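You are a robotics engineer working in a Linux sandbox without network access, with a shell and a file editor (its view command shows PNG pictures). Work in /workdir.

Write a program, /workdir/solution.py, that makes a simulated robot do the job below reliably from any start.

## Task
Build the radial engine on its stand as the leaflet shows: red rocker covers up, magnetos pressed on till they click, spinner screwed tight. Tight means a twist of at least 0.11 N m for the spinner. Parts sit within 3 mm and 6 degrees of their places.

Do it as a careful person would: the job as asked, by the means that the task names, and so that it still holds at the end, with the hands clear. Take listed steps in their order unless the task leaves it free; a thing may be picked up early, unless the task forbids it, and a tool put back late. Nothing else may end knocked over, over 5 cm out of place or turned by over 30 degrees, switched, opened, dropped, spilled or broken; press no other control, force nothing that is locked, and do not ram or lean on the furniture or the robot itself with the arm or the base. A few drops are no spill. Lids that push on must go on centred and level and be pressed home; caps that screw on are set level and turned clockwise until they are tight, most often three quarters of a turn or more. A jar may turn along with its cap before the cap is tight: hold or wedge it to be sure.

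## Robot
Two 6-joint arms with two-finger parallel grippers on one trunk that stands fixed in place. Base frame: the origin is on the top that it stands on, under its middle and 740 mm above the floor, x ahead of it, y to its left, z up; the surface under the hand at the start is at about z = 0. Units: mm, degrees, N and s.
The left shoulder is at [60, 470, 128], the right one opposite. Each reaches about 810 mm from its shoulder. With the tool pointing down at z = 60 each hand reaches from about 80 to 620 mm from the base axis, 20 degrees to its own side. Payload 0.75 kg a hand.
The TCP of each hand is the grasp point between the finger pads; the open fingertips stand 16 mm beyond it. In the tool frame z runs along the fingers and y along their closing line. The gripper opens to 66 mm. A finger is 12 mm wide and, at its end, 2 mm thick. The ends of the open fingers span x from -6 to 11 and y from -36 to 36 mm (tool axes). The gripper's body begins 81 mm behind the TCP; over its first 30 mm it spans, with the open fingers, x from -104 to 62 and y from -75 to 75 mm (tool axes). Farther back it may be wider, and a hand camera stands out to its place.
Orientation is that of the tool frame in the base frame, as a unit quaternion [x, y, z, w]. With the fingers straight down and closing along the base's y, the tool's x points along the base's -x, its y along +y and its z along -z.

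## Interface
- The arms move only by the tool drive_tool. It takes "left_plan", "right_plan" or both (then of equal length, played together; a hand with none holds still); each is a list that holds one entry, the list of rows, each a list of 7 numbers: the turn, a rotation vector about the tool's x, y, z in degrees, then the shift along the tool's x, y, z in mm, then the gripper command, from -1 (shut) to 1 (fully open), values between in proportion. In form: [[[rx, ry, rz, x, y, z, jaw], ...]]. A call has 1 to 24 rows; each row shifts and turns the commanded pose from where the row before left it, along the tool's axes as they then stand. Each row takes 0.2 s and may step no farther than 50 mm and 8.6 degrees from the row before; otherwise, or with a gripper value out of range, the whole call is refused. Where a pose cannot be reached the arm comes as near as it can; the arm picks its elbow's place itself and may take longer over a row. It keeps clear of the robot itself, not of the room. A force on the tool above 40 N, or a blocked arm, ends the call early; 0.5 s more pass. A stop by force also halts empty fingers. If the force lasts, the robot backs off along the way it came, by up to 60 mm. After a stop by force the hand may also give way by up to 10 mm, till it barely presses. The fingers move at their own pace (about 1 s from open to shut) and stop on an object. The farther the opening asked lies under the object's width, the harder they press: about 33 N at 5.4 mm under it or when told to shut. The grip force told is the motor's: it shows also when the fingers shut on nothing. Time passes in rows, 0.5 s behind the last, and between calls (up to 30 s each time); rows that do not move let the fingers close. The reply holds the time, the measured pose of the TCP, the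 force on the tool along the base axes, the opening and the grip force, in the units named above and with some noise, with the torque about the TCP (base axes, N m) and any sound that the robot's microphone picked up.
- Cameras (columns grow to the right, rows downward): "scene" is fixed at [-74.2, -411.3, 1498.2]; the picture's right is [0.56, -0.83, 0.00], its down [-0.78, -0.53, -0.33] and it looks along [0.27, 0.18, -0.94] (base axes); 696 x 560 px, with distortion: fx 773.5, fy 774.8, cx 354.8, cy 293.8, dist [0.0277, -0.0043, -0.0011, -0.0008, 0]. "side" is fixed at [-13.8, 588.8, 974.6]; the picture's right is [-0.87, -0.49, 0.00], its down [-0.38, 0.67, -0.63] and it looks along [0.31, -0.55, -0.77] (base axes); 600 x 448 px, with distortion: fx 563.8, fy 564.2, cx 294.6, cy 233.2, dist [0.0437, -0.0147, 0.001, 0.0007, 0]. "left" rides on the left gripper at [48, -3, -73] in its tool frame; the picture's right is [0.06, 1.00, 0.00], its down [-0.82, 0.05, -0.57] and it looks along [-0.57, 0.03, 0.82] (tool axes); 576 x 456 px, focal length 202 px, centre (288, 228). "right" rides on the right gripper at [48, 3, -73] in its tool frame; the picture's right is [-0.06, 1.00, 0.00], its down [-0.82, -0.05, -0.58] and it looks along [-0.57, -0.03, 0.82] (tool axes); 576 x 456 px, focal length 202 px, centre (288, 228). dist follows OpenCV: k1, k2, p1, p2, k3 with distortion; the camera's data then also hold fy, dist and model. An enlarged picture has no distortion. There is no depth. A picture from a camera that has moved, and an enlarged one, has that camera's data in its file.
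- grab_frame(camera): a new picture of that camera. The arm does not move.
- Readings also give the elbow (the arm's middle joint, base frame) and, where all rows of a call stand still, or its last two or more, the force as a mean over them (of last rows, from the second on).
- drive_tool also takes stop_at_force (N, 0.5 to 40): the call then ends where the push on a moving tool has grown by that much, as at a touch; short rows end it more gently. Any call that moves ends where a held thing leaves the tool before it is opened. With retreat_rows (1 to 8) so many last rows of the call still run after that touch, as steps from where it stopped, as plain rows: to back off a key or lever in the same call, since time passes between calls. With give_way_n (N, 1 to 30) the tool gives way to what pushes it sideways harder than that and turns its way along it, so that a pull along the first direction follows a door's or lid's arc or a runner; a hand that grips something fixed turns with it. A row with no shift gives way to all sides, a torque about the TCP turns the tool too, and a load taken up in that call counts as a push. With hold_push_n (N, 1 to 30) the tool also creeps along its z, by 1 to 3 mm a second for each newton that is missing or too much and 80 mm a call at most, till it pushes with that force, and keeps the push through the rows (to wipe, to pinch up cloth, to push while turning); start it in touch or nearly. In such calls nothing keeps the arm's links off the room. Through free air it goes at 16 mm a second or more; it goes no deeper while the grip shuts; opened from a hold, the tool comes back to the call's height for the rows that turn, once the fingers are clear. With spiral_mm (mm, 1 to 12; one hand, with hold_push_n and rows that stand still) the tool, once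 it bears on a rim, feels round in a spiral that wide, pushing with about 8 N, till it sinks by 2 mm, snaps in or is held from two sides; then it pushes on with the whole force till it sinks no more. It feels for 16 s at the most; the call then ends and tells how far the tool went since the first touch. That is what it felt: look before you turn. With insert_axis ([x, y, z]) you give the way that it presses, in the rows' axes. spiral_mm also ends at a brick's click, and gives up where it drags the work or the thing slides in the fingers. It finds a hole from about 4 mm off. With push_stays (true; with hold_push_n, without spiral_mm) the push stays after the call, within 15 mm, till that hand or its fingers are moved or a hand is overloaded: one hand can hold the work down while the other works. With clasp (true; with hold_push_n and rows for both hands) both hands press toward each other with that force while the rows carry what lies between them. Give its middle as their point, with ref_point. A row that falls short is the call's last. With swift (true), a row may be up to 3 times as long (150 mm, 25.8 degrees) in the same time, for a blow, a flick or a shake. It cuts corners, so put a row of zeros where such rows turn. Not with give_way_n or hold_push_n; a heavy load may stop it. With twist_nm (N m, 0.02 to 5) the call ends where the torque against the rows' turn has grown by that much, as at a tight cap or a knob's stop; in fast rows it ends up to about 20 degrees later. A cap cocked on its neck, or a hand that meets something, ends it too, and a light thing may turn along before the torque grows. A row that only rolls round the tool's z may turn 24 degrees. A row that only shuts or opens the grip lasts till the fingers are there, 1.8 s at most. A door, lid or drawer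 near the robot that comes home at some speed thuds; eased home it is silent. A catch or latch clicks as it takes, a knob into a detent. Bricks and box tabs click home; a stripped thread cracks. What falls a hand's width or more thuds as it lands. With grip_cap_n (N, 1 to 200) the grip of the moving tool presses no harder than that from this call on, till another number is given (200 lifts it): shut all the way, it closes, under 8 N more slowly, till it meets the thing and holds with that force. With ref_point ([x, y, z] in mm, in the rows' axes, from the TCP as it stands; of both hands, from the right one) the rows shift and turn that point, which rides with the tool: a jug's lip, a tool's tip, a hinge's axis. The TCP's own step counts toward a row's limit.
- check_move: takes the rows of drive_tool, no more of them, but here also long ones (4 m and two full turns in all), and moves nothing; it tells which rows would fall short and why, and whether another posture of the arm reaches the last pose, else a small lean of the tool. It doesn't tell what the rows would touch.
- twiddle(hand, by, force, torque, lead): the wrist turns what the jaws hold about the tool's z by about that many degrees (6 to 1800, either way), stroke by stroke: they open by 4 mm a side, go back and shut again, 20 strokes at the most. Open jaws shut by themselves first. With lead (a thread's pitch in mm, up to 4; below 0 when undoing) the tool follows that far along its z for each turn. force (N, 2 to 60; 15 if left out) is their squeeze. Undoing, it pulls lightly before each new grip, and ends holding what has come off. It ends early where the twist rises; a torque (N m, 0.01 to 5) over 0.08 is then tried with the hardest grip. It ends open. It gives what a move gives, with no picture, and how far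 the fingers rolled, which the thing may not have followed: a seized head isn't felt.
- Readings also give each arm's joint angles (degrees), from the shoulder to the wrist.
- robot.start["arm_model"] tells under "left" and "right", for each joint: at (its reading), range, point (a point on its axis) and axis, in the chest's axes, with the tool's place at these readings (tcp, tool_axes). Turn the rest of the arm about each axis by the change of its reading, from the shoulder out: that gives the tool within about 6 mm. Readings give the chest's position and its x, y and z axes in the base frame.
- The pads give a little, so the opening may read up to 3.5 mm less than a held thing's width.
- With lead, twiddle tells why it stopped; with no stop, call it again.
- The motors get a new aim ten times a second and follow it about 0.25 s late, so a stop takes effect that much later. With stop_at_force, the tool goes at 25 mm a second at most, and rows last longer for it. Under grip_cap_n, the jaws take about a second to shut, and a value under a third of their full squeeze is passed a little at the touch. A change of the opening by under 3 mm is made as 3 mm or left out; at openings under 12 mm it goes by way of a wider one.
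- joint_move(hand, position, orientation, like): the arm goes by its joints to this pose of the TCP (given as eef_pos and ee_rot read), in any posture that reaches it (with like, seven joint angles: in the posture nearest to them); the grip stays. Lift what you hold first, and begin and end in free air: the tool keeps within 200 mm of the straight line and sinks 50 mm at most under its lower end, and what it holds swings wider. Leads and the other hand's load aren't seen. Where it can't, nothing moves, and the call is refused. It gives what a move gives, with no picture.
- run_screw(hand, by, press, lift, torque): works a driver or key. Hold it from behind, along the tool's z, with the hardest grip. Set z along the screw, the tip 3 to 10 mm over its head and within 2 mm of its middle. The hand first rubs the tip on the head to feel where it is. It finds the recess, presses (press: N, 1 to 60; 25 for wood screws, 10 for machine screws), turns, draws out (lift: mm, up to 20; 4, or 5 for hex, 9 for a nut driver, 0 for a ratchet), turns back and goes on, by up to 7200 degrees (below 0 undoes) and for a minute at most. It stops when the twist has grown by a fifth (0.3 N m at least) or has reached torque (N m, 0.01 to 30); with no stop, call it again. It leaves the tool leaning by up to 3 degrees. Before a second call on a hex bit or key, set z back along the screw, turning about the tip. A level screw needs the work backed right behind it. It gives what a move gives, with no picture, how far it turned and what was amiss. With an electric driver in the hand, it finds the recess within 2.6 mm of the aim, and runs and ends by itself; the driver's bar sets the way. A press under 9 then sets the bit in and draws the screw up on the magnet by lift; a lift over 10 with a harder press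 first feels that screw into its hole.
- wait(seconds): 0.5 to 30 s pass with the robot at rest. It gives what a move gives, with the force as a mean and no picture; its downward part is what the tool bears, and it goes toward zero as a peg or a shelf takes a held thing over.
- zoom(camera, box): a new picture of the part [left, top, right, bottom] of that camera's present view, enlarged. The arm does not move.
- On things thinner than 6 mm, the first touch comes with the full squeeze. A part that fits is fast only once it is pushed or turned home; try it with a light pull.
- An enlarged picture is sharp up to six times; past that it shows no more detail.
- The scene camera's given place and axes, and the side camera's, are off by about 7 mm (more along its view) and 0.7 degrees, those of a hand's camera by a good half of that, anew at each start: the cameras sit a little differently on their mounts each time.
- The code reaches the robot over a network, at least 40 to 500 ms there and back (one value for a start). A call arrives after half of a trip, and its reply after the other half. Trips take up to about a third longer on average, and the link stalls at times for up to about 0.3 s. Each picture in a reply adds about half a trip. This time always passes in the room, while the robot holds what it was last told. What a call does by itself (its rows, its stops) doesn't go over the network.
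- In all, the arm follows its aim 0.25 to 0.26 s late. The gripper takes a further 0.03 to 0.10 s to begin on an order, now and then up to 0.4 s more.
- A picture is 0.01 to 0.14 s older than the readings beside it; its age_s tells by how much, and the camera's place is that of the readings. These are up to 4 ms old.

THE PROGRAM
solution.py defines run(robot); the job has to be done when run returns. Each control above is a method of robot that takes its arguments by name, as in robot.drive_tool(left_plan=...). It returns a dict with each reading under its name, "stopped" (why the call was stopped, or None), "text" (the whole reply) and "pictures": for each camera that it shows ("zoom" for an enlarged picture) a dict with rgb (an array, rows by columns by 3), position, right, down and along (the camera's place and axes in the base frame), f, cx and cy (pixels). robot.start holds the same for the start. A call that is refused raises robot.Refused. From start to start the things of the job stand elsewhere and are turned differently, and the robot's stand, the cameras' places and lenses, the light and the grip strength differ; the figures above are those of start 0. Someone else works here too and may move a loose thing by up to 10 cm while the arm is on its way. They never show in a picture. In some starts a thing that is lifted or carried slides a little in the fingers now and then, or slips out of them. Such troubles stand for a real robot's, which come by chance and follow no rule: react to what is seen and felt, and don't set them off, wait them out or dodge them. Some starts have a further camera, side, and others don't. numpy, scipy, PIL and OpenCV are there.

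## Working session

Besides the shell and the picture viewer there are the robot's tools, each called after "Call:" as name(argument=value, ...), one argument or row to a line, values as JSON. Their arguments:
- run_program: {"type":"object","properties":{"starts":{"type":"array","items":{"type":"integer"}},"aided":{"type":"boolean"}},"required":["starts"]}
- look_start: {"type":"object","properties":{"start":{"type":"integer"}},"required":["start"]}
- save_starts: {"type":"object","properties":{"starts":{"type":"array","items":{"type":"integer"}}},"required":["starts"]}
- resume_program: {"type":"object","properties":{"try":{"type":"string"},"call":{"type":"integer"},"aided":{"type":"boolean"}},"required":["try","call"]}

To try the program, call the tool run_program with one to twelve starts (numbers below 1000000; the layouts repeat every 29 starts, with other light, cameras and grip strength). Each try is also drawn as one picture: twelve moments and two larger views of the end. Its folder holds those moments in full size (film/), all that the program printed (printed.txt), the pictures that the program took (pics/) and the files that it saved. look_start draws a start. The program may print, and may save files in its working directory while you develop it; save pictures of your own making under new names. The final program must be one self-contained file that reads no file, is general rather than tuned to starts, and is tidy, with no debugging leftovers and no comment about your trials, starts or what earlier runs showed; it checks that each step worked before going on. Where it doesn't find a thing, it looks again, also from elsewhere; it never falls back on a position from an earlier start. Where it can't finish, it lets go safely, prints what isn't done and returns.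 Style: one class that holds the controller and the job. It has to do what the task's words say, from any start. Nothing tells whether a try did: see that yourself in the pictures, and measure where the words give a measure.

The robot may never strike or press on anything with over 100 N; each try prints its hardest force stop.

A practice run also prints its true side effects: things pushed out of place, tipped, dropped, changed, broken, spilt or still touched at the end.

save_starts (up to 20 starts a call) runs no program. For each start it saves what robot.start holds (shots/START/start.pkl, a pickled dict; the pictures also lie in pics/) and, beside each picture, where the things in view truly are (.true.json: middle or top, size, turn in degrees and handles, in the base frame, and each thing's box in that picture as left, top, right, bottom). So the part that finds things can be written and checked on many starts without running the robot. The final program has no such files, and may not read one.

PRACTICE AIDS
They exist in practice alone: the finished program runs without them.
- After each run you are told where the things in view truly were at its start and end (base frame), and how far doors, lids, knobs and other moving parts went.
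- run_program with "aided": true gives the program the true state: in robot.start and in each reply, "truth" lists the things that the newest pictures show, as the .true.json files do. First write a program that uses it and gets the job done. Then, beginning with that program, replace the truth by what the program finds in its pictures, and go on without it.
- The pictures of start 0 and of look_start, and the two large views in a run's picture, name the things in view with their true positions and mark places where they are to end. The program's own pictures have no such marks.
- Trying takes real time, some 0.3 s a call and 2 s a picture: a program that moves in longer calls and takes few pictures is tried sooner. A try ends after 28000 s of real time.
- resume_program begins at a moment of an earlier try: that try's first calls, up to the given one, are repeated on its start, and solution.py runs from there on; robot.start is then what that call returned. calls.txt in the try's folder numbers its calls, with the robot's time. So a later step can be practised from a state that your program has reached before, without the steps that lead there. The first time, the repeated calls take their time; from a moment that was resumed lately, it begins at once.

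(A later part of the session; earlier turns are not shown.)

```bash
cd /workdir; cat geo.py; cat models.py
```

```text
"""Development geometry tools: convex solids, edge samples, ray casts, overlays, bundle adjustment."""
import numpy as np, cv2
from scipy.spatial import ConvexHull
from scipy.spatial.transform import Rotation as Rot
np.set_printoptions(precision=2,suppress=True,linewidth=200)
def rot(axis,deg): return Rot.from_euler(axis,deg,degrees=True).as_matrix()
def frame(R=np.eye(3),p=(0,0,0)):
    T=np.eye(4);T[:3,:3]=R;T[:3,3]=p;return T
def inv(T): return frame(T[:3,:3].T,-T[:3,:3].T@T[:3,3])
def apply(T,P): return np.asarray(P)@T[:3,:3].T+T[:3,3]
def twist(x): return frame(Rot.from_rotvec(x[3:]).as_matrix(),x[:3])
def untwist(T): return np.r_[T[:3,3],Rot.from_matrix(T[:3,:3]).as_rotvec()]
def deg6(x): return np.r_[x[:3],np.degrees(x[3:])]
def lathe(profile,at=(0,0),n=32,phase=0.0):
    a=(np.arange(n)+phase)*2*np.pi/n
    return np.array([[at[0]+r*np.cos(t),at[1]+r*np.sin(t),z] for r,z in profile for t in a])
def box(xs,ys,zs): return np.array([[x,y,z] for x in xs for y in ys for z in zs],float)
def turned(V,deg): return V@rot('z',deg).T
def campose(pic):
    R=np.array([pic['right'],pic['down'],pic['along']],float).T
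    u,_,v=np.linalg.svd(R);return frame(u@v,pic['position'])
def build(solids,step=0.5):
    """solids: list of (vertices, material)."""
    M=dict(solids=[],V=np.vstack([s[0] for s in solids]));off=0;E=[]
    for k,(V,mat) in enumerate(solids):
        h=ConvexHull(V);eq=h.equations
        keep=[]
        for e in eq:
            if not keep or np.abs(np.array(keep)-e).max(1).min()>1e-4: keep.append(e)
        c=(V.min(0)+V.max(0))/2
        M['solids'].append((np.array(keep),c,np.linalg.norm(V-c,axis=1).max(),mat))
        for f,(tri,nb) in enumerate(zip(h.simplices,h.neighbors)):
            for j in range(3):
                if nb[j]>f and eq[f,:3]@eq[nb[j],:3]<0.99995:
                    E.append((off+tri[(j+1)%3],off+tri[(j+2)%3],*eq[f,:3],*eq[nb[j],:3],k))
        off+=len(V)
    E=np.array(E);i,j=E[:,0].astype(int),E[:,1].astype(int)
    L=np.linalg.norm(M['V'][i]-M['V'][j],axis=1);n=np.maximum(1,np.round(L/step)).astype(int)
    idx=np.repeat(np.arange(len(E)),n);t=(np.arange(n.sum())-np.repeat(np.cumsum(n)-n,n)+.5)/n[idx]
    M.update(i=i[idx],j=j[idx],t=t,n1=E[idx,2:5],n2=E[idx,5:8],k=E[idx,8].astype(int))
    M['P']=M['V'][M['i']]*(1-t[:,None])+M['V'][M['j']]*t[:,None]
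    M['D']=((M['V'][j]-M['V'][i])/L[:,None])[idx]
    M['sharp']=(M['n1']*M['n2']).sum(1)<np.cos(np.radians(28))
    return M
def cast(bodies,rays):
    """bodies: list of (model, pose in camera). rays: unit. -> distance, normal (camera), material, body."""
    N=len(rays);dist=np.full(N,np.inf);nor=np.zeros((N,3));mat=np.full(N,-1);who=np.full(N,-1);sol=np.full(N,-1)
    for b,(M,T) in enumerate(bodies):
        R=T[:3,:3];o=-R.T@T[:3,3];d=rays@R
        for k,(eq,c,rad,m) in enumerate(M['solids']):
            v=c-o;s=d@v;ix=np.nonzero((v@v-s*s<rad*rad)&(s>-rad)&(s-rad<dist))[0]
            if not len(ix): continue
            den=d[ix]@eq[:,:3].T;num=-(eq[:,:3]@o+eq[:,3])
            den[np.abs(den)<1e-9]=1e-9
            t=num/den;tin=np.where(den<0,t,-np.inf);f=tin.argmax(1);t0=tin.max(1);t1=np.where(den>0,t,np.inf).min(1)
            hit=(t0<t1)&(t0>0)&(t0<dist[ix]);ix=ix[hit]
            dist[ix]=t0[hit];nor[ix]=eq[f[hit],:3]@R.T;mat[ix]=m;who[ix]=b;sol[ix]=k
    return dist,nor,mat,who,sol
def project(pic,X): return X[...,:2]/X[...,2:]*pic['f']+[pic['cx'],pic['cy']]
def unproject(pic,u):
    r=np.c_[(u-[pic['cx'],pic['cy']])/pic['f'],np.ones(len(u))];return r/np.linalg.norm(r,axis=1)[:,None]
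def samples(pic,bodies,b,gap=4,side=1.2):
    M,T=bodies[b];o=-T[:3,:3].T@T[:3,3];v=o-M['P']
    f1=(v*M['n1']).sum(1)>0;f2=(v*M['n2']).sum(1)>0
    ix=np.nonzero((f1!=f2)|(M['sharp']&f1))[0]
    X=apply(T,M['P'][ix]);ok=X[:,2]>10;ix=ix[ok];X=X[ok];u=project(pic,X);H,W=pic['rgb'].shape[:2]
    tg=project(pic,X+0.01*M['D'][ix]@T[:3,:3].T)-u;ln=np.linalg.norm(tg,axis=1);tg/=ln[:,None]+1e-12
    ok=(u[:,0]>4)&(u[:,0]<W-5)&(u[:,1]>4)&(u[:,1]<H-5)&(ln>0.002*pic['f']/X[:,2])
    ix,X,u,tg=ix[ok],X[ok],u[ok],tg[ok];n=np.c_[-tg[:,1],tg[:,0]]
    a=cast(bodies,unproject(pic,u+side*n));c=cast(bodies,unproject(pic,u-side*n))
    r=np.linalg.norm(X,axis=1);tol=0.5+6*side*r/pic['f']
    with np.errstate(invalid='ignore'):
        near=np.minimum(a[0],c[0]);differ=(a[2]!=c[2])|((a[1]*c[1]).sum(1)<0.9)|(np.abs(a[0]-c[0])>3*tol)
        oa=(a[3]==b)&(a[4]==M['k'][ix]);oc=(c[3]==b)&(c[4]==M['k'][ix])
        ok=differ&(oa|oc)&(oa|(a[0]>r-tol))&(oc|(c[0]>r-tol))
    ix,u,n=ix[ok],u[ok],n[ok]
    key=np.c_[u//gap,M['i'][ix]*0+np.round(np.arctan2(n[:,1],n[:,0])%np.pi/0.8)]
    _,k=np.unique(key,axis=0,return_index=True)
    return ix[k],u[k],n[k]
def prep(pic,blur=1.0):
    return cv2.GaussianBlur(np.log(pic['rgb'].astype(np.float32)+25),(0,0),blur)
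def peaks(img,u,n,L,K=4):
    s=np.arange(-L-1,L+2,dtype=np.float32);tg=np.c_[n[:,1],-n[:,0]];prof=0
    for w in (-2,-1,0,1,2):
        q=(u[:,None]+s[None,:,None]*n[:,None]+w*tg[:,None]).astype(np.float32)
        prof=prof+cv2.remap(img,q[...,0]-OFF,q[...,1]-OFF,cv2.INTER_LINEAR,borderMode=cv2.BORDER_REPLICATE)/5
    g=np.linalg.norm(prof[:,2:]-prof[:,:-2],axis=2)/2
    m=g[:,1:-1];pk=np.where((m>=g[:,:-2])&(m>g[:,2:]),m,0)
    o=np.argsort(-pk,axis=1)[:,:K];r=np.arange(len(u))[:,None]
    a,b,c=g[r,o],g[r,o+1],g[r,o+2]
    return o+1-L+np.clip((a-c)/(2*(a-2*b+c)-1e-9),-.5,.5),pk[r,o]
OFF=0.5
def assign(d,g,pred,sig,g0=0.012):
    w=(g*g/(g*g+g0*g0))*np.sqrt(np.minimum(g,0.1)/0.03)*np.exp(-0.5*((d-pred[:,None])/sig)**2);s=w.sum(1)
    return (w*d).sum(1)/(s+1e-12),s/(s+0.15)
def overlay(pic,bodies,scale=1,gain=1.6,gap=3,only=None):
    im=np.clip(255*(pic['rgb']/255.)**(1/gain),0,255).astype(np.uint8)
    im=cv2.resize(im,None,fx=scale,fy=scale,interpolation=cv2.INTER_CUBIC)
    cols=[(0,255,0),(255,0,255),(0,255,255),(255,255,0),(255,80,0)]
    for b in (range(len(bodies)) if only is None else only):
        ix,u,n=samples(pic,bodies,b,gap)
        for x,y in (u-OFF+.5)*scale: im[min(int(y),len(im)-1),min(int(x),im.shape[1]-1)]=cols[b%5]
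    return im
def bundle(make,par,free,views,sigs=(6,4,3,2,1.5,1,1),verbose=True,psig=None):
    """views: dicts with pic, T (model in camera), optional others (occluders), optional prior."""
    par=dict(par)
    for it,sig in enumerate(sigs):
        M=build(make(par));dV=[]
        for k in free:
            q=dict(par);q[k]+=1e-3;dV.append((np.vstack([s[0] for s in make(q)])-M['V'])/1e-3)
        data=[]
        for v in views:
            if 'img' not in v: v['img']=prep(v['pic'])
            ix,u,n=samples(v['pic'],[(M,v['T'])]+v.get('others',[]),0)
            d,g=peaks(v['img'],u,n,int(2.5*sig+3))
            X=apply(v['T'],M['P'][ix]);f=v['pic']['f']
            G=np.c_[n*f/X[:,2:],-(n*X[:,:2]).sum(1)*f/X[:,2]**2]@v['T'][:3,:3]
            J=np.c_[G,np.cross(M['P'][ix],G)];t=M['t'][ix][:,None]
            Jp=np.array([(G*(D[M['i'][ix]]*(1-t)+D[M['j'][ix]]*t)).sum(1) for D in dV]).T.reshape(len(ix),len(free))
            data.append((J,Jp,d,g))
        nv=len(views);x=np.zeros(6*nv+len(free))
        for inner in range(6):
            H=np.diag(np.r_[np.tile([.01]*3+[300]*3,nv),[1/(psig or {}).get(k,1.0)**2 for k in free]]);b=np.zeros(len(x));res=[]
            for k,(J,Jp,d,g) in enumerate(data):
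                ii=np.r_[6*k:6*k+6,6*nv:len(x)];A=np.c_[J,Jp];pred=A@x[ii]
                z,w=assign(d,g,pred,sig);res.append((np.sqrt((w*(z-pred)**2).sum()/w.sum()),w.mean()));w=w/sig**2
                H[np.ix_(ii,ii)]+=A.T@(A*w[:,None]);b[ii]+=A.T@(w*z)
            x=np.linalg.solve(H,b)
        for k,v in enumerate(views): v['T']=v['T']@twist(x[6*k:6*k+6]);v['res']=res[k]
        for k,dx in zip(free,x[6*nv:]): par[k]+=dx
    sd=np.sqrt(np.diag(np.linalg.inv(H)))[6*nv:]
    if verbose:
        print(' '.join(f'{k}={par[k]:.2f}({s:.2f})' for k,s in zip(free,sd)));print(np.array(res).T)
    return par
def shift_search(pic,M,T,rng=60,others=[],scales=(1,)):
    """2-D search; returns moved T."""
    img=prep(pic,2.0);gx=cv2.Sobel(img,5,1,0)/8;gy=cv2.Sobel(img,5,0,1)/8;best=(-1,)
    c=apply(T,(M['V'].min(0)+M['V'].max(0))/2)
    for sc in scales:
        T2=T.copy();T2[:3,3]+=c*(sc-1)
        ix,u,n=samples(pic,[(M,T2)]+others,0,8);s=np.arange(-rng,rng+1,2);H,W=img.shape[:2]
        x=np.clip(u[:,0].astype(int)[:,None,None]+s[None,None,:],0,W-1);y=np.clip(u[:,1].astype(int)[:,None,None]+s[None,:,None],0,H-1)
        gn=np.linalg.norm(gx[y,x]*n[:,0,None,None,None]+gy[y,x]*n[:,1,None,None,None],axis=3)
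        gt=np.linalg.norm(gx[y,x]*n[:,1,None,None,None]-gy[y,x]*n[:,0,None,None,None],axis=3)
        S=((gn-gt)/(gn+gt+0.02)).mean(0);j,i=np.unravel_index(S.argmax(),S.shape)
        if S.max()>best[0]:
            u0=project(pic,c);a,b=unproject(pic,np.array([u0,u0+[s[i],s[j]]]))
            best=(S.max(),frame(Rot.from_rotvec(np.cross(a,b)).as_matrix())@T2)
    return best[1],best[0]
from geo import *
T7=np.tan(np.pi/7)
STAND=dict(zb=0,rb=62,hb=9,rb2=58,hb2=12,rc=21,z0=40.6,zf=46,zs=54,zt=70,ao=38,ai=33,nw=8.25,ch=1.5,cz=2,rs=5,zth=137,rth=4.9,ztc=147.5,rtop=4.5,top=149.5,rd=2.55,pd=39,zd=91.2,zd2=93.1,rd2=1.2,
  aw=4.6,az0=25.8,az1=34.2,ae=78,l0=54,l1=58.4,l2=73.6,lz=44,lc=2,lcz=3,lx=23,ly0=-52,ly1=-41)
def stand(p):
    g=type('P',(),p);S=[(lathe([(g.rb,g.zb),(g.rb,g.hb),(g.rb2,g.hb2)],n=64),0),(lathe([(g.rc,g.hb2),(g.rc,g.z0)]),1)]
    S.append((np.vstack([turned(box([g.ao],[g.ao*T7],[g.z0,g.zf]),90+k*360/7) for k in range(7)]),1))
    for k in range(7):
        a=90+k*360/7
        S.append((turned(np.array([[x,s*x*T7,z] for x in(g.ai,g.ao) for s in(-1,1) for z in(g.zf,g.zs)]),a),1))
        for s in(-1,1):
            S.append((turned(np.array([[x,s*y,z] for x in(g.ai,g.ao) for y,z in((g.nw,g.zs),(x*T7,g.zs),(x*T7,g.zt),(g.nw+g.ch,g.zt),(g.nw,g.zt-g.cz))]),a),1))
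    S.append((lathe([(g.rs,g.zf),(g.rs,g.zth)]),2));S.append((lathe([(g.rth,g.zth),(g.rth,g.ztc)]),3));S.append((lathe([(g.rtop,g.ztc),(g.rtop,g.top)]),2))
    for s in(-1,1): S.append((turned(lathe([(g.rd,g.zt),(g.rd,g.zd),(g.rd2,g.zd2)],(g.pd,0),16),-90+s*360/7),3))
    for a in(45,135,225,315):
        S.append((turned(box([10,g.ae],[-g.aw,g.aw],[g.az0,g.az1]),a),0))
        S.append((turned(np.array([[x,y,z] for y in(-g.aw,g.aw) for x,z in((g.l0,g.az1),(g.l1,g.az1),(g.l1,g.lz-g.lcz),(g.l1-g.lc,g.lz),(g.l0,g.lz))]),a),0))
        S.append((turned(np.array([[x,y,z] for y in(-g.aw,g.aw) for x,z in((g.ae,g.az1),(g.l2,g.az1),(g.l2,g.lz-g.lcz),(g.l2+g.lc,g.lz),(g.ae,g.lz))]),a),0))
    S.append((box([-g.lx,g.lx],[g.ly0,g.ly1],[g.hb2-1,g.hb2+.1]),4))
    return S

def G(p): return type('P',(),p)
def hole(r,z,at=(0,0),n=32): return (lathe([(r,z-.5),(r,z+.02)],at,n),9)
def gear(r0,r1,n,z0,z1,mat,w0,w1,ph=0.5):
    S=[(lathe([(r0,z0),(r0,z1)]),mat)]
    for k in range(n): S.append((turned(np.array([[x,s*y,z] for x,y in((r0-.2,w0),(r1,w1)) for s in(-1,1) for z in(z0,z1)]),(k+ph)*360/n),mat))
    return S
DRUM=dict(r0=22,h0=7,r1=20,h1=9,r2=11,h2=22,r3=10,top=23,rh=5.35)
def drum(p):
    g=G(p);return [(lathe([(g.r0,0),(g.r0,g.h0)],n=48),0),(lathe([(g.r1,g.h0),(g.r1,g.h1)],n=48),0),(lathe([(g.r2,g.h1),(g.r2,g.h2),(g.r3,g.top)]),0),hole(g.rh,g.top)]
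SUN=dict(r0=8.1,r1=9.5,h=12,r2=8,top=22,rh=5.35,w0=.9,w1=.4)
def sun(p):
    g=G(p);return gear(g.r0,g.r1,18,0,g.h,0,g.w0,g.w1)+[(lathe([(g.r2,g.h),(g.r2,g.top)]),0),hole(g.rh,g.top)]
PLANET=dict(r0=6.9,r1=8,top=12,rh=2.7,w0=.9,w1=.4)
def planet(p):
    g=G(p);return gear(g.r0,g.r1,16,0,g.top,0,g.w0,g.w1)+[hole(g.rh,g.top)]
NOSE=dict(r0=29,r1=28.5,h1=12,r2=26.5,h2=17,r3=15,top=32,rh=5.35)
def nose(p):
    g=G(p);return [(lathe([(g.r0,0),(g.r1,g.h1),(g.r2,g.h2),(g.r3,g.top)],n=48),0),hole(g.rh,g.top)]
COVER=dict(zb=2.5,ao=38,hp0=6,ao2=37.2,hp=7,rb=29,hb=17,rb2=28,hb2=18,rh=5.3,pp=17.8,rp=2.55,zp=27.7,rp2=1.2,top=30,pd=39,re=9.1,he=10.8,rhe=2.8,pb=34,rbo=1.75,hbo=8.8)
def cover(p):
    g=G(p);S=[(np.vstack([turned(np.array([[g.ao,g.ao*T7,g.zb],[g.ao,g.ao*T7,g.hp0],[g.ao2,g.ao2*T7,g.hp]]),90+k*360/7) for k in range(7)]),0),(lathe([(g.rb,g.hp),(g.rb,g.hb),(g.rb2,g.hb2)],n=48),0),hole(g.rh,g.hb2)]
    for k in range(3): S.append((turned(lathe([(g.rp,g.hb2),(g.rp,g.zp),(g.rp2,g.top)],(g.pp,0),16),90+120*k),1))
    for s in(-1,1):
        a=-90+s*360/7;e=lathe([(g.re,g.hp),(g.re,g.he)],(g.pd,0),12);e=e[[i for i in range(24) if i%12<4 or i%12>8]]
        S.append((turned(np.vstack([e,box([22],[-g.re,g.re],[g.hp,g.he])]),a),0));S.append((turned(hole(g.rhe,g.he,(g.pd,0),16)[0],a),9))
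    for k in range(7): S.append((turned(lathe([(g.rbo,g.hp),(g.rbo,g.hbo)],(g.pb,0),6),90+k*360/7),1))
    return S
MAG=dict(r0=8,h0=15.5,h1=19.5,r1=7.2,h2=31,r2=5,top=34,h0b=16.5,h1b=18.7)
def magneto(p):
    g=G(p);return [(lathe([(g.r0,0),(g.r0,g.h0),(g.r1,g.h0b)]),0),(lathe([(g.r1,g.h0b),(g.r1,g.h1b)]),1),(lathe([(g.r1,g.h1b),(g.r0,g.h1),(g.r0,g.h2),(g.r2,g.top)]),0)]
SPIN=dict(r0=15,r1=14.7,r2=13.3,r3=10.8,r4=7,r5=3,h0=14,top=36)
def spinner(p):
    g=G(p);H=g.top-g.h0;return [(lathe([(g.r0,0),(g.r0,g.h0),(g.r1,g.h0+.2*H),(g.r2,g.h0+.45*H),(g.r3,g.h0+.68*H),(g.r4,g.h0+.88*H),(g.r5,g.top)]),0)]
HUB=dict(r0=15,h0=13,r1=14,top=14,rh=5.35)
def hub(p):
    g=G(p);return [(lathe([(g.r0,0),(g.r0,g.h0),(g.r1,g.top)]),0),hole(g.rh,g.top)]
def alongx(profile,n=24):
    return lathe(profile,n=n)[:,[2,0,1]]
CYL=dict(x0=29.5,x1=32.5,w0=11,u0=11,wn=7.9,un=7.9,x2=38.4,x3=40.8,w2=13,u2=13,rb=13,x4=65,rh=14,x5=78,x6=84,r6=7,kx0=74,kx1=88.5,ky0=3,ky1=12,kz0=7,kz1=17,kc=2.5,px0=41,py0=4,pz0=13.5,py1=7.5,pz1=14,pr=1.2)
def cylinder(p):
    """x = radius from the engine's axis when fitted, z = 0 on the barrel's axis."""
    g=G(p);S=[(box([g.x0,g.x1],[-g.w0,g.w0],[-g.u0,g.u0]),0),(box([g.x1,g.x2],[-g.wn,g.wn],[-g.un,g.un]),0),(box([g.x2,g.x3],[-g.w2,g.w2],[-g.u2,g.u2]),0)]
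    S.append((alongx([(g.rb,g.x3),(g.rb,g.x4)]),0));S.append((alongx([(g.rh,g.x4),(g.rh,g.x5)]),1));S.append((alongx([(g.rh-2,g.x5),(g.r6,g.x6)]),1));c=g.kc
    for s in(-1,1):
        V=np.vstack([box([g.kx0,g.kx1],[g.ky0+c,g.ky1-c],[g.kz0+c,g.kz1-c]),box([g.kx0+c,g.kx1-c],[g.ky0,g.ky1],[g.kz0+c,g.kz1-c]),box([g.kx0+c,g.kx1-c],[g.ky0+c,g.ky1-c],[g.kz0,g.kz1])])
        S.append((V*[1,s,1],2))
        S.append((np.vstack([alongx([(g.pr,g.px0)],16)+[0,s*g.py0,g.pz0],alongx([(g.pr,g.kx0+1)],16)+[0,s*g.py1,g.pz1]]),1))
    return S
FING=dict(xa=-2.5,xb=7.5,t0=1.5,y0=0,xc=-14,xd=25,y1=4.5,y2=20,y3=20,wz=-1,wx=2.5,wa=-5.5,wb=15.5,wz2=-1,wx2=2.5)
ZF=-32
def finger(p,s,half):
    """two bars of one finger, from the tip at z=16 back to z=ZF"""
    g=G(p)
    def yin(z): return g.y0+(g.y1-g.y0)*(16-z)/(16-ZF)
    def yout(z): return g.y0+g.t0+(g.y2-g.y0-g.t0)*(16-z)/(16-ZF)
    def xf(z): return g.xb+(g.xd-g.xb)*(16-z)/(16-ZF)
    def xk(z): return g.xa+(g.xc-g.xa)*(16-z)/(16-ZF)
    def bar(pts): return np.array([[x,s*(half+y(z)),z] for x,z in pts for y in(yin,yout)])
    return [(bar([(g.xa,16),(g.xb,16),(xf(g.wz),g.wz),(xk(g.wz),g.wz)]),0),(bar([(g.wx,g.wz),(xf(g.wz),g.wz),(g.xd,ZF),(g.wb,ZF)]),0),(bar([(g.wx,g.wz),(xk(g.wz),g.wz),(g.xc,ZF),(g.wa,ZF)]),0)]
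def fingers(p,width): return finger(p,1,width/2)+finger(p,-1,width/2)
```

View /workdir/start0/pics/000_scene.png

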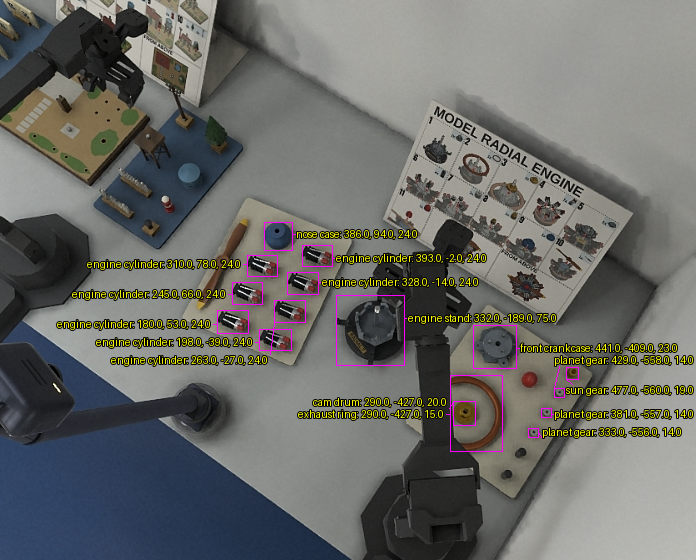

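```bash
cd /workdir; cat t5.py; cat t2.py; cat mont.py showlog.py; ls v runs; cat shots/0/pics/000_scene.true.json | head -c 2500; python3 -c "
import pickle
for k in ['stand2']:
    d=pickle.load(open('v/%s.pkl'%k,'rb')); print(type(d)); 
    p=d[0] if not isinstance(d,dict) else d
    print({a:round(float(b),2) for a,b in p.items()})
"
```

```text
from models import *
import geo,pickle
from PIL import Image
from mont import mont
B=pickle.load(open('runs/006_start24/log.pkl','rb'))
tool=lambda r,h:frame(Rot.from_quat(r[h+'_ee_rot']).as_matrix(),r[h+'_eef_pos'])
P=dict(FING);P.update(xa=-1.6,xb=7.8,t0=1.3,xc=-19,xd=19.5,y1=4.4,y2=19,wz=-3,wx=0.6,wa=-9.5,wb=10.5,y0=0)
def nominal(h):
    s=1 if h=='right' else -1
    return campose(dict(position=[47.8,2.9*s,-72.3],right=[-.0603*s,.9982,0],down=np.cross([-.5735,-.0347*s,.8184],[-.0603*s,.9982,0]),along=[-.5735,-.0347*s,.8184]))
groups=[dict(N=nominal('right'),views=[(B[i]['pic'],B[i]['read']['right_grip_width']) for i in (35,37,39,41,45,47,34,38)])]
for s in range(29):
    st=pickle.load(open(f'shots/{s}/start.pkl','rb'))
    for h in('right','left'): groups.append(dict(N=nominal(h),views=[(st['pictures'][h],66.)],name=(s,h)))
M=build(fingers(P,66),1.)
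def keep(M):
    k=M['P'][:,2]>-27
    for n in('P','D','n1','n2','sharp','k','i','j','t'): M[n]=M[n][k]
    return M
M=keep(M)
def score(pic,img,T,M):
    ix,u,n=samples(pic,[(M,T)],0,4);return ix,u,n
for g in groups:
    pic,w=g['views'][0];img=prep(pic,1.5);T=inv(g['N']);ix,u,n=samples(pic,[(M,T)],0,4)
    gx=cv2.Sobel(img.mean(2),5,1,0)/8;gy=cv2.Sobel(img.mean(2),5,0,1)/8
    a=np.arange(-10,10.1,1.);D=np.stack(np.meshgrid(a,a,np.arange(-18,18.1,1.5)),-1).reshape(-1,3)
    q=project(pic,apply(T,M['P'][ix])[None]+D[:,None]).astype(int);x=q[...,0].clip(0,575);y=q[...,1].clip(0,455)
    gn=np.abs(gx[y,x]*n[:,0]+gy[y,x]*n[:,1]);gt=np.abs(gx[y,x]*n[:,1]-gy[y,x]*n[:,0])
    g['T']=frame(np.eye(3),D[((gn-gt)/(gn+gt+.05)).mean(1).argmax()])@T;g['img']=[prep(p) for p,_ in g['views']]
free=[k for k in P if k not in('y3','wz2','wx2')]
for sig in (4,4,4,3,3,2,2,1.5,1.5,1,1,1,1,1):
    nv=len(groups);H=np.diag(np.r_[np.zeros(6*nv),[1.]*len(free)]);b=np.zeros(len(H));cache={}
    for k,g in enumerate(groups):
        ii=np.r_[6*k:6*k+6,6*nv:len(H)]
        e=untwist(inv(g['T'])@inv(inv(g['N'])))  # model-frame error
        C=inv(g['T']);c=C[:3,3];A=np.zeros((6,6));A[:3,:3]=-np.eye(3);A[:3,3:]=np.array([[0,-c[2],c[1]],[c[2],0,-c[0]],[-c[1],c[0],0]]);A[3:,3:]=-np.eye(3)
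        e=np.r_[c-g['N'][:3,3],Rot.from_matrix(C[:3,:3]@g['N'][:3,:3].T).as_rotvec()];g['e']=e;Wp=np.diag(1/np.array([4,4,4,.005,.005,.005])**2)
        H[6*k:6*k+6,6*k:6*k+6]+=A.T@Wp@A*30;b[6*k:6*k+6]+=-A.T@Wp@e*30
        for (pic,w),img in zip(g['views'],g['img']):
            if w not in cache:
                M=keep(build(fingers(P,w),1.));dV=[]
                for kk in free:
                    q=dict(P);q[kk]+=1e-3;dV.append((np.vstack([s[0] for s in fingers(q,w)])-M['V'])/1e-3)
                cache[w]=M,dV
            M,dV=cache[w];ix,u,n=samples(pic,[(M,g['T'])],0,4,.7);d,gg=peaks(img,u,n,int(2.5*sig+3))
            X=apply(g['T'],M['P'][ix]);f=pic['f'];Gm=np.c_[n*f/X[:,2:],-(n*X[:,:2]).sum(1)*f/X[:,2]**2]@g['T'][:3,:3];t=M['t'][ix][:,None]
            A=np.c_[Gm,np.cross(M['P'][ix],Gm),np.array([(Gm*(D[M['i'][ix]]*(1-t)+D[M['j'][ix]]*t)).sum(1) for D in dV]).T]
            z,ww=assign(d,gg,0*u[:,0],sig);g['res']=np.sqrt((ww*z*z).sum()/ww.sum());ww=ww/sig**2
            H[np.ix_(ii,ii)]+=A.T@(A*ww[:,None]);b[ii]+=A.T@(ww*z)
    x=np.linalg.solve(H,b)
    for k,g in enumerate(groups): g['T']=g['T']@twist(x[6*k:6*k+6])
    for k,dx in zip(free,x[6*nv:]): P[k]+=dx
print({k:round(float(P[k]),2) for k in free})
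E=np.array([deg6(g['e']) for g in groups[1:]]);print(E.mean(0),E.std(0),np.abs(E).max(0),np.array([g['res'] for g in groups]))
print(E[24],E[48],deg6(groups[0]['e']))
Ec=np.array([g['e'][:3]@g['N'][:3,:3] for g in groups[1:]]);print('camera axes',Ec.std(0),np.abs(Ec).max(0))
g=groups[0]
mont([Image.fromarray(overlay(p,[(keep(build(fingers(P,w))),g['T'])],gap=3,gain=2)) for p,w in [g['views'][i] for i in(0,3,7)]],'v/a.png',3,1)
from models import *
import pickle,sys
from PIL import Image
from mont import mont
A=pickle.load(open('runs/005_start12/log.pkl','rb'));B=pickle.load(open('runs/006_start24/log.pkl','rb'))
def W(x,y,z,yaw): return frame(rot('z',yaw),[x,y,z])
cylW=W(224,-22,22,-71)@frame(np.eye(3),[-59,0,0])
jobs=dict(cover=(cover,COVER,A,(23,25,27,29,31),W(396,-383,8,-90)@frame(np.eye(3),[0,2,0]),('pd',)),
 drum=(drum,DRUM,A,(33,35),W(247,-406,8,-90),('r0',)),sun=(sun,SUN,A,(37,39),W(438,-532,8,-90),('top',)),planet=(planet,PLANET,A,(41,43),W(294,-533,8,-90),('top',)),
 nose=(nose,NOSE,B,(1,3,5),W(371,131,8,0),('r0',)),mag=(magneto,MAG,B,(23,25,27),W(282,-501,8,0),('r0',)),spin=(spinner,SPIN,B,(29,31,33),W(412,-445,8,0),('r0',)),
 hub=(hub,HUB,B,(7,9,11,13,15),W(257,177,8,0),('r0',)),cyl=(cylinder,CYL,A,(47,49,51,53,55,57,59,61),cylW,('rh','x2')))
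if __name__=='__main__':
  ims=[]
  for name in sys.argv[1:]:
    make,P,L,idx,Wd,fix=jobs[name];M=build(make(P));views=[]
    for i in idx:
        pic=L[i]['pic'];T=inv(campose(pic))@Wd
        T,s=shift_search(pic,M,T,110 if name in('spin','hub') else 80,scales=(.92,.96,1,1.04,1.08));views.append(dict(pic=pic,T=T))
    pickle.dump(views,open(f'v/{name}0.pkl','wb'))
    for v in views[-2:]: ims.append(Image.fromarray(overlay(v['pic'],[(M,v['T'])],gap=2)))
  mont(ims,'v/a.png',4,.8)
import sys
from PIL import Image, ImageDraw
def mont(files,out,cols,scale=1.0,labels=None):
    ims=[Image.open(f).convert('RGB') if isinstance(f,str) else f for f in files]
    w=int(max(i.width for i in ims)*scale);h=int(max(i.height for i in ims)*scale)
    rows=(len(ims)+cols-1)//cols
    M=Image.new('RGB',(w*cols,h*rows))
    for k,i in enumerate(ims):
        i=i.resize((int(i.width*scale),int(i.height*scale)),Image.LANCZOS)
        d=ImageDraw.Draw(i); d.text((3,3),str(labels[k]) if labels else (files[k][-24:] if isinstance(files[k],str) else str(k)),fill=(255,255,0))
        M.paste(i,((k%cols)*w,(k//cols)*h))
    M.save(out)
if __name__=='__main__':
    mont(sys.argv[4:],sys.argv[1],int(sys.argv[2]),float(sys.argv[3]))
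import pickle,sys
from PIL import Image
from mont import mont
L=pickle.load(open(sys.argv[1]+'/log.pkl','rb'))
idx=eval(sys.argv[2])
mont([Image.fromarray(L[i]['pic']['rgb']) for i in idx],'v/a.png',int(sys.argv[3]),float(sys.argv[4]) if len(sys.argv)>4 else 1,[f"{i} {L[i]['tag']}" for i in idx])
runs:
003_start0
004_start0
005_start12
006_start24
007_start24
007_start3

v:
a.png
b.png
c.png
cover0.pkl
cover1.pkl
cyl1.pkl
drum0.pkl
drum1.pkl
hub0.pkl
hub1.pkl
mag0.pkl
mag1.pkl
nose0.pkl
nose1.pkl
planet0.pkl
planet1.pkl
spin0.pkl
spin1.pkl
stand.pkl
stand2.pkl
sun0.pkl
sun1.pkl
{"time_s": 0.0, "things": [{"name": "engine stand", "centre": [332.0, -189.0, 75.0], "size": [124.0, 124.0, 150.0], "yaw": -109.0, "tilt": 0, "foot_top_z": [0.0, 150.0], "box": [336, 295, 404, 365]}, {"name": "exhaust ring", "centre": [290.0, -427.0, 15.0], "size": [146.0, 146.0, 14.0], "yaw": -91.0, "tilt": 0, "foot_top_z": [8.0, 22.0], "box": [450, 375, 502, 451]}, {"name": "cam drum", "centre": [290.0, -427.0, 20.0], "size": [44.0, 44.0, 23.0], "yaw": -91.0, "tilt": 0, "foot_top_z": [8.0, 31.0], "box": [453, 401, 475, 425]}, {"name": "engine cylinder", "centre": [198.0, -39.0, 24.0], "size": [59.0, 28.0, 31.0], "yaw": -79.0, "tilt": 0, "foot_top_z": [8.0, 39.0], "box": [259, 329, 291, 350]}, {"name": "engine cylinder", "centre": [180.0, 53.0, 24.0], "size": [59.0, 28.0, 31.0], "yaw": -79.0, "tilt": 0, "foot_top_z": [8.0, 39.0], "box": [217, 310, 248, 333]}, {"name": "engine cylinder", "centre": [263.0, -27.0, 24.0], "size": [59.0, 28.0, 31.0], "yaw": -79.0, "tilt": 0, "foot_top_z": [8.0, 39.0], "box": [274, 300, 305, 322]}, {"name": "engine cylinder", "centre": [245.0, 66.0, 24.0], "size": [59.0, 28.0, 31.0], "yaw": -79.0, "tilt": 0, "foot_top_z": [8.0, 39.0], "box": [232, 282, 262, 304]}, {"name":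 "engine cylinder", "centre": [328.0, -14.0, 24.0], "size": [59.0, 28.0, 31.0], "yaw": -79.0, "tilt": 0, "foot_top_z": [8.0, 39.0], "box": [287, 272, 318, 294]}, {"name": "engine cylinder", "centre": [310.0, 78.0, 24.0], "size": [59.0, 28.0, 31.0], "yaw": -79.0, "tilt": 0, "foot_top_z": [8.0, 39.0], "box": [247, 255, 277, 276]}, {"name": "engine cylinder", "centre": [393.0, -2.0, 24.0], "size": [59.0, 28.0, 31.0], "yaw": -79.0, "tilt": 0, "foot_top_z": [8.0, 39.0], "box": [302, 245, 332, 266]}, {"name": "front crankcase", "centre": [441.0, -409.0, 23.0], "size": [82.0, 80.0, 30.0], "yaw": -91.0, "tilt": 0, "foot_top_z": [8.0, 38.0], "box": [473, 325, 516, 368]}, {"name": "planet gear", "centre": [333.0, -556.0, 14.0], "size": [16.0, 16.0, 12.0], "yaw": -91.0, "tilt": 0, "foot_top_z": [8.0, 20.0], "box": [528, 428, 538, 437]}, {"name": "planet gear", "centre": [381.0, -557.0, 14.0], "size": [16.0, 16.0, 12.0], "yaw": -91.0, "tilt": 0, "foot_top_z": [8.0, 20.0], "box": [541, 408, 551, 417]}, {"name": "planet gear", "centre": [429.0, -558.0, 14.0], "size": [16.0, 16.0, 12.0], "yaw": -91.0, "tilt": 0, "foot_top_z": [8.0, 20.0], "box": [554, 388, 564, 397]}, {"name": "sun gear", "centre": [477.0, -560.0, 19.0], "size": [19.0, 19.0, 22.0], "yaw": -91.0, "tilt": 0, "<class 'tuple'>
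{'zb': -0.0, 'rb': 61.86, 'hb': 12.21, 'rb2': 57.87, 'hb2': 16.22, 'rc': 24.1, 'z0': 40.6, 'zf': 45.99, 'zs': 54.02, 'zt': 70.0, 'ao': 38.0, 'ai': 32.91, 'nw': 8.24, 'ch': 1.52, 'cz': 1.69, 'rs': 4.95, 'zth': 136.04, 'rth': 4.33, 'ztc': 148.28, 'rtop': 4.06, 'top': 149.78, 'rd': 2.6, 'pd': 38.96, 'zd': 90.59, 'zd2': 93.01, 'rd2': 1.19, 'aw': 4.62, 'az0': 25.6, 'az1': 34.16, 'ae': 77.78, 'l0': 53.97, 'l1': 58.33, 'l2': 73.57, 'lz': 43.88, 'lc': 2.04, 'lcz': 2.8, 'lx': 17.09, 'ly0': -50.4, 'ly1': -41.41}
```

```bash
cd /workdir; ls runs/003_start0 runs/003_start0/pics runs/004_start0 runs/004_start0/pics | head -80; python3 showlog.py runs/005_start12 "[1,3,5,7,9,11,13,15,17,19,21,23]" 4 0.7
```

```text
runs/003_start0:
calls.txt
film
film.png
pics
printed.txt
solution.py

runs/003_start0/pics:
000_left.json
000_left.png
000_right.json
000_right.png
000_scene.json
000_scene.png
000_side.json
000_side.png
001_zoom.json
001_zoom.png
002_zoom.json
002_zoom.png
003_zoom.json
003_zoom.png
004_zoom.json
004_zoom.png
005_zoom.json
005_zoom.png
006_zoom.json
006_zoom.png
007_zoom.json
007_zoom.png
008_zoom.json
008_zoom.png
009_zoom.json
009_zoom.png
010_zoom.json
010_zoom.png
011_zoom.json
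011_zoom.png
012_zoom.json
012_zoom.png
013_zoom.json
013_zoom.png
014_zoom.json
014_zoom.png
015_zoom.json
015_zoom.png
016_zoom.json
016_zoom.png
017_zoom.json
017_zoom.png
018_zoom.json
018_zoom.png

runs/004_start0:
calls.txt
film
film.png
pics
printed.txt
solution.py

runs/004_start0/pics:
000_left.json
000_left.png
000_right.json
000_right.png
000_scene.json
000_scene.png
000_side.json
000_side.png
067_right.json
067_right.png
```

View /workdir/v/a.png

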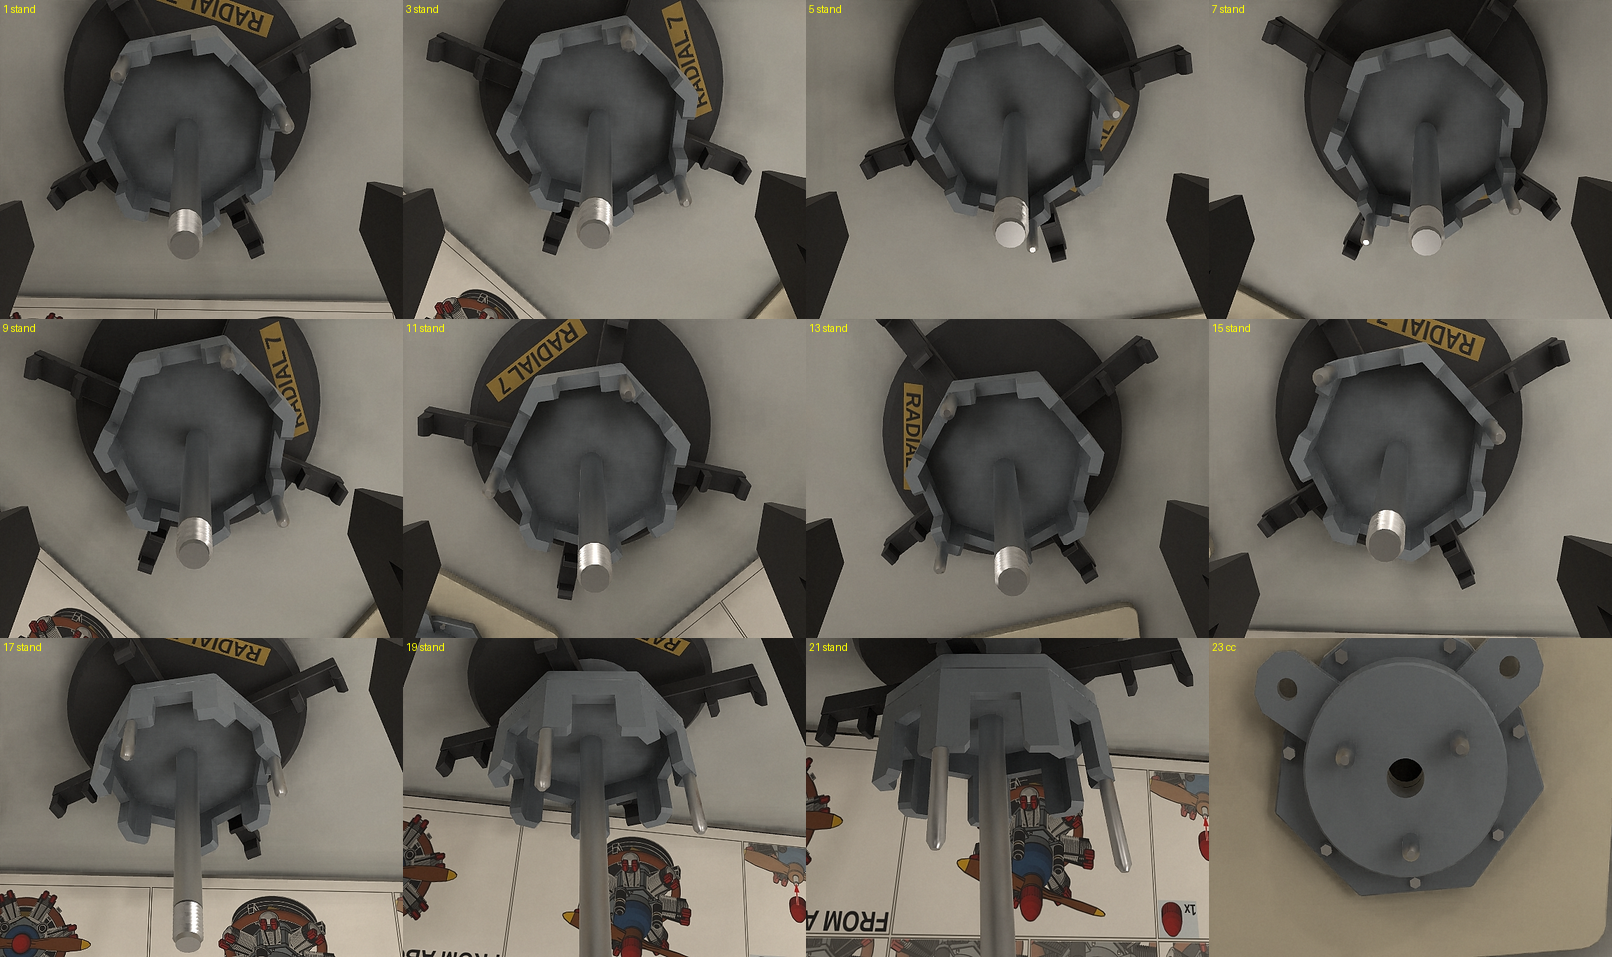

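```bash
cd /workdir; python3 mont.py v/a.png 4 0.6 runs/003_start0/pics/00[1-9]_zoom.png runs/003_start0/pics/01[0-2]_zoom.png; python3 showlog.py runs/005_start12 "[33,35,37,39,41,43,47,49,51,53,55,57]" 4 0.7; cp v/a.png v/b.png;  python3 mont.py v/a.png 4 0.6 runs/003_start0/pics/00[1-9]_zoom.png runs/003_start0/pics/01[0-2]_zoom.png
```

```text
(no output)
```

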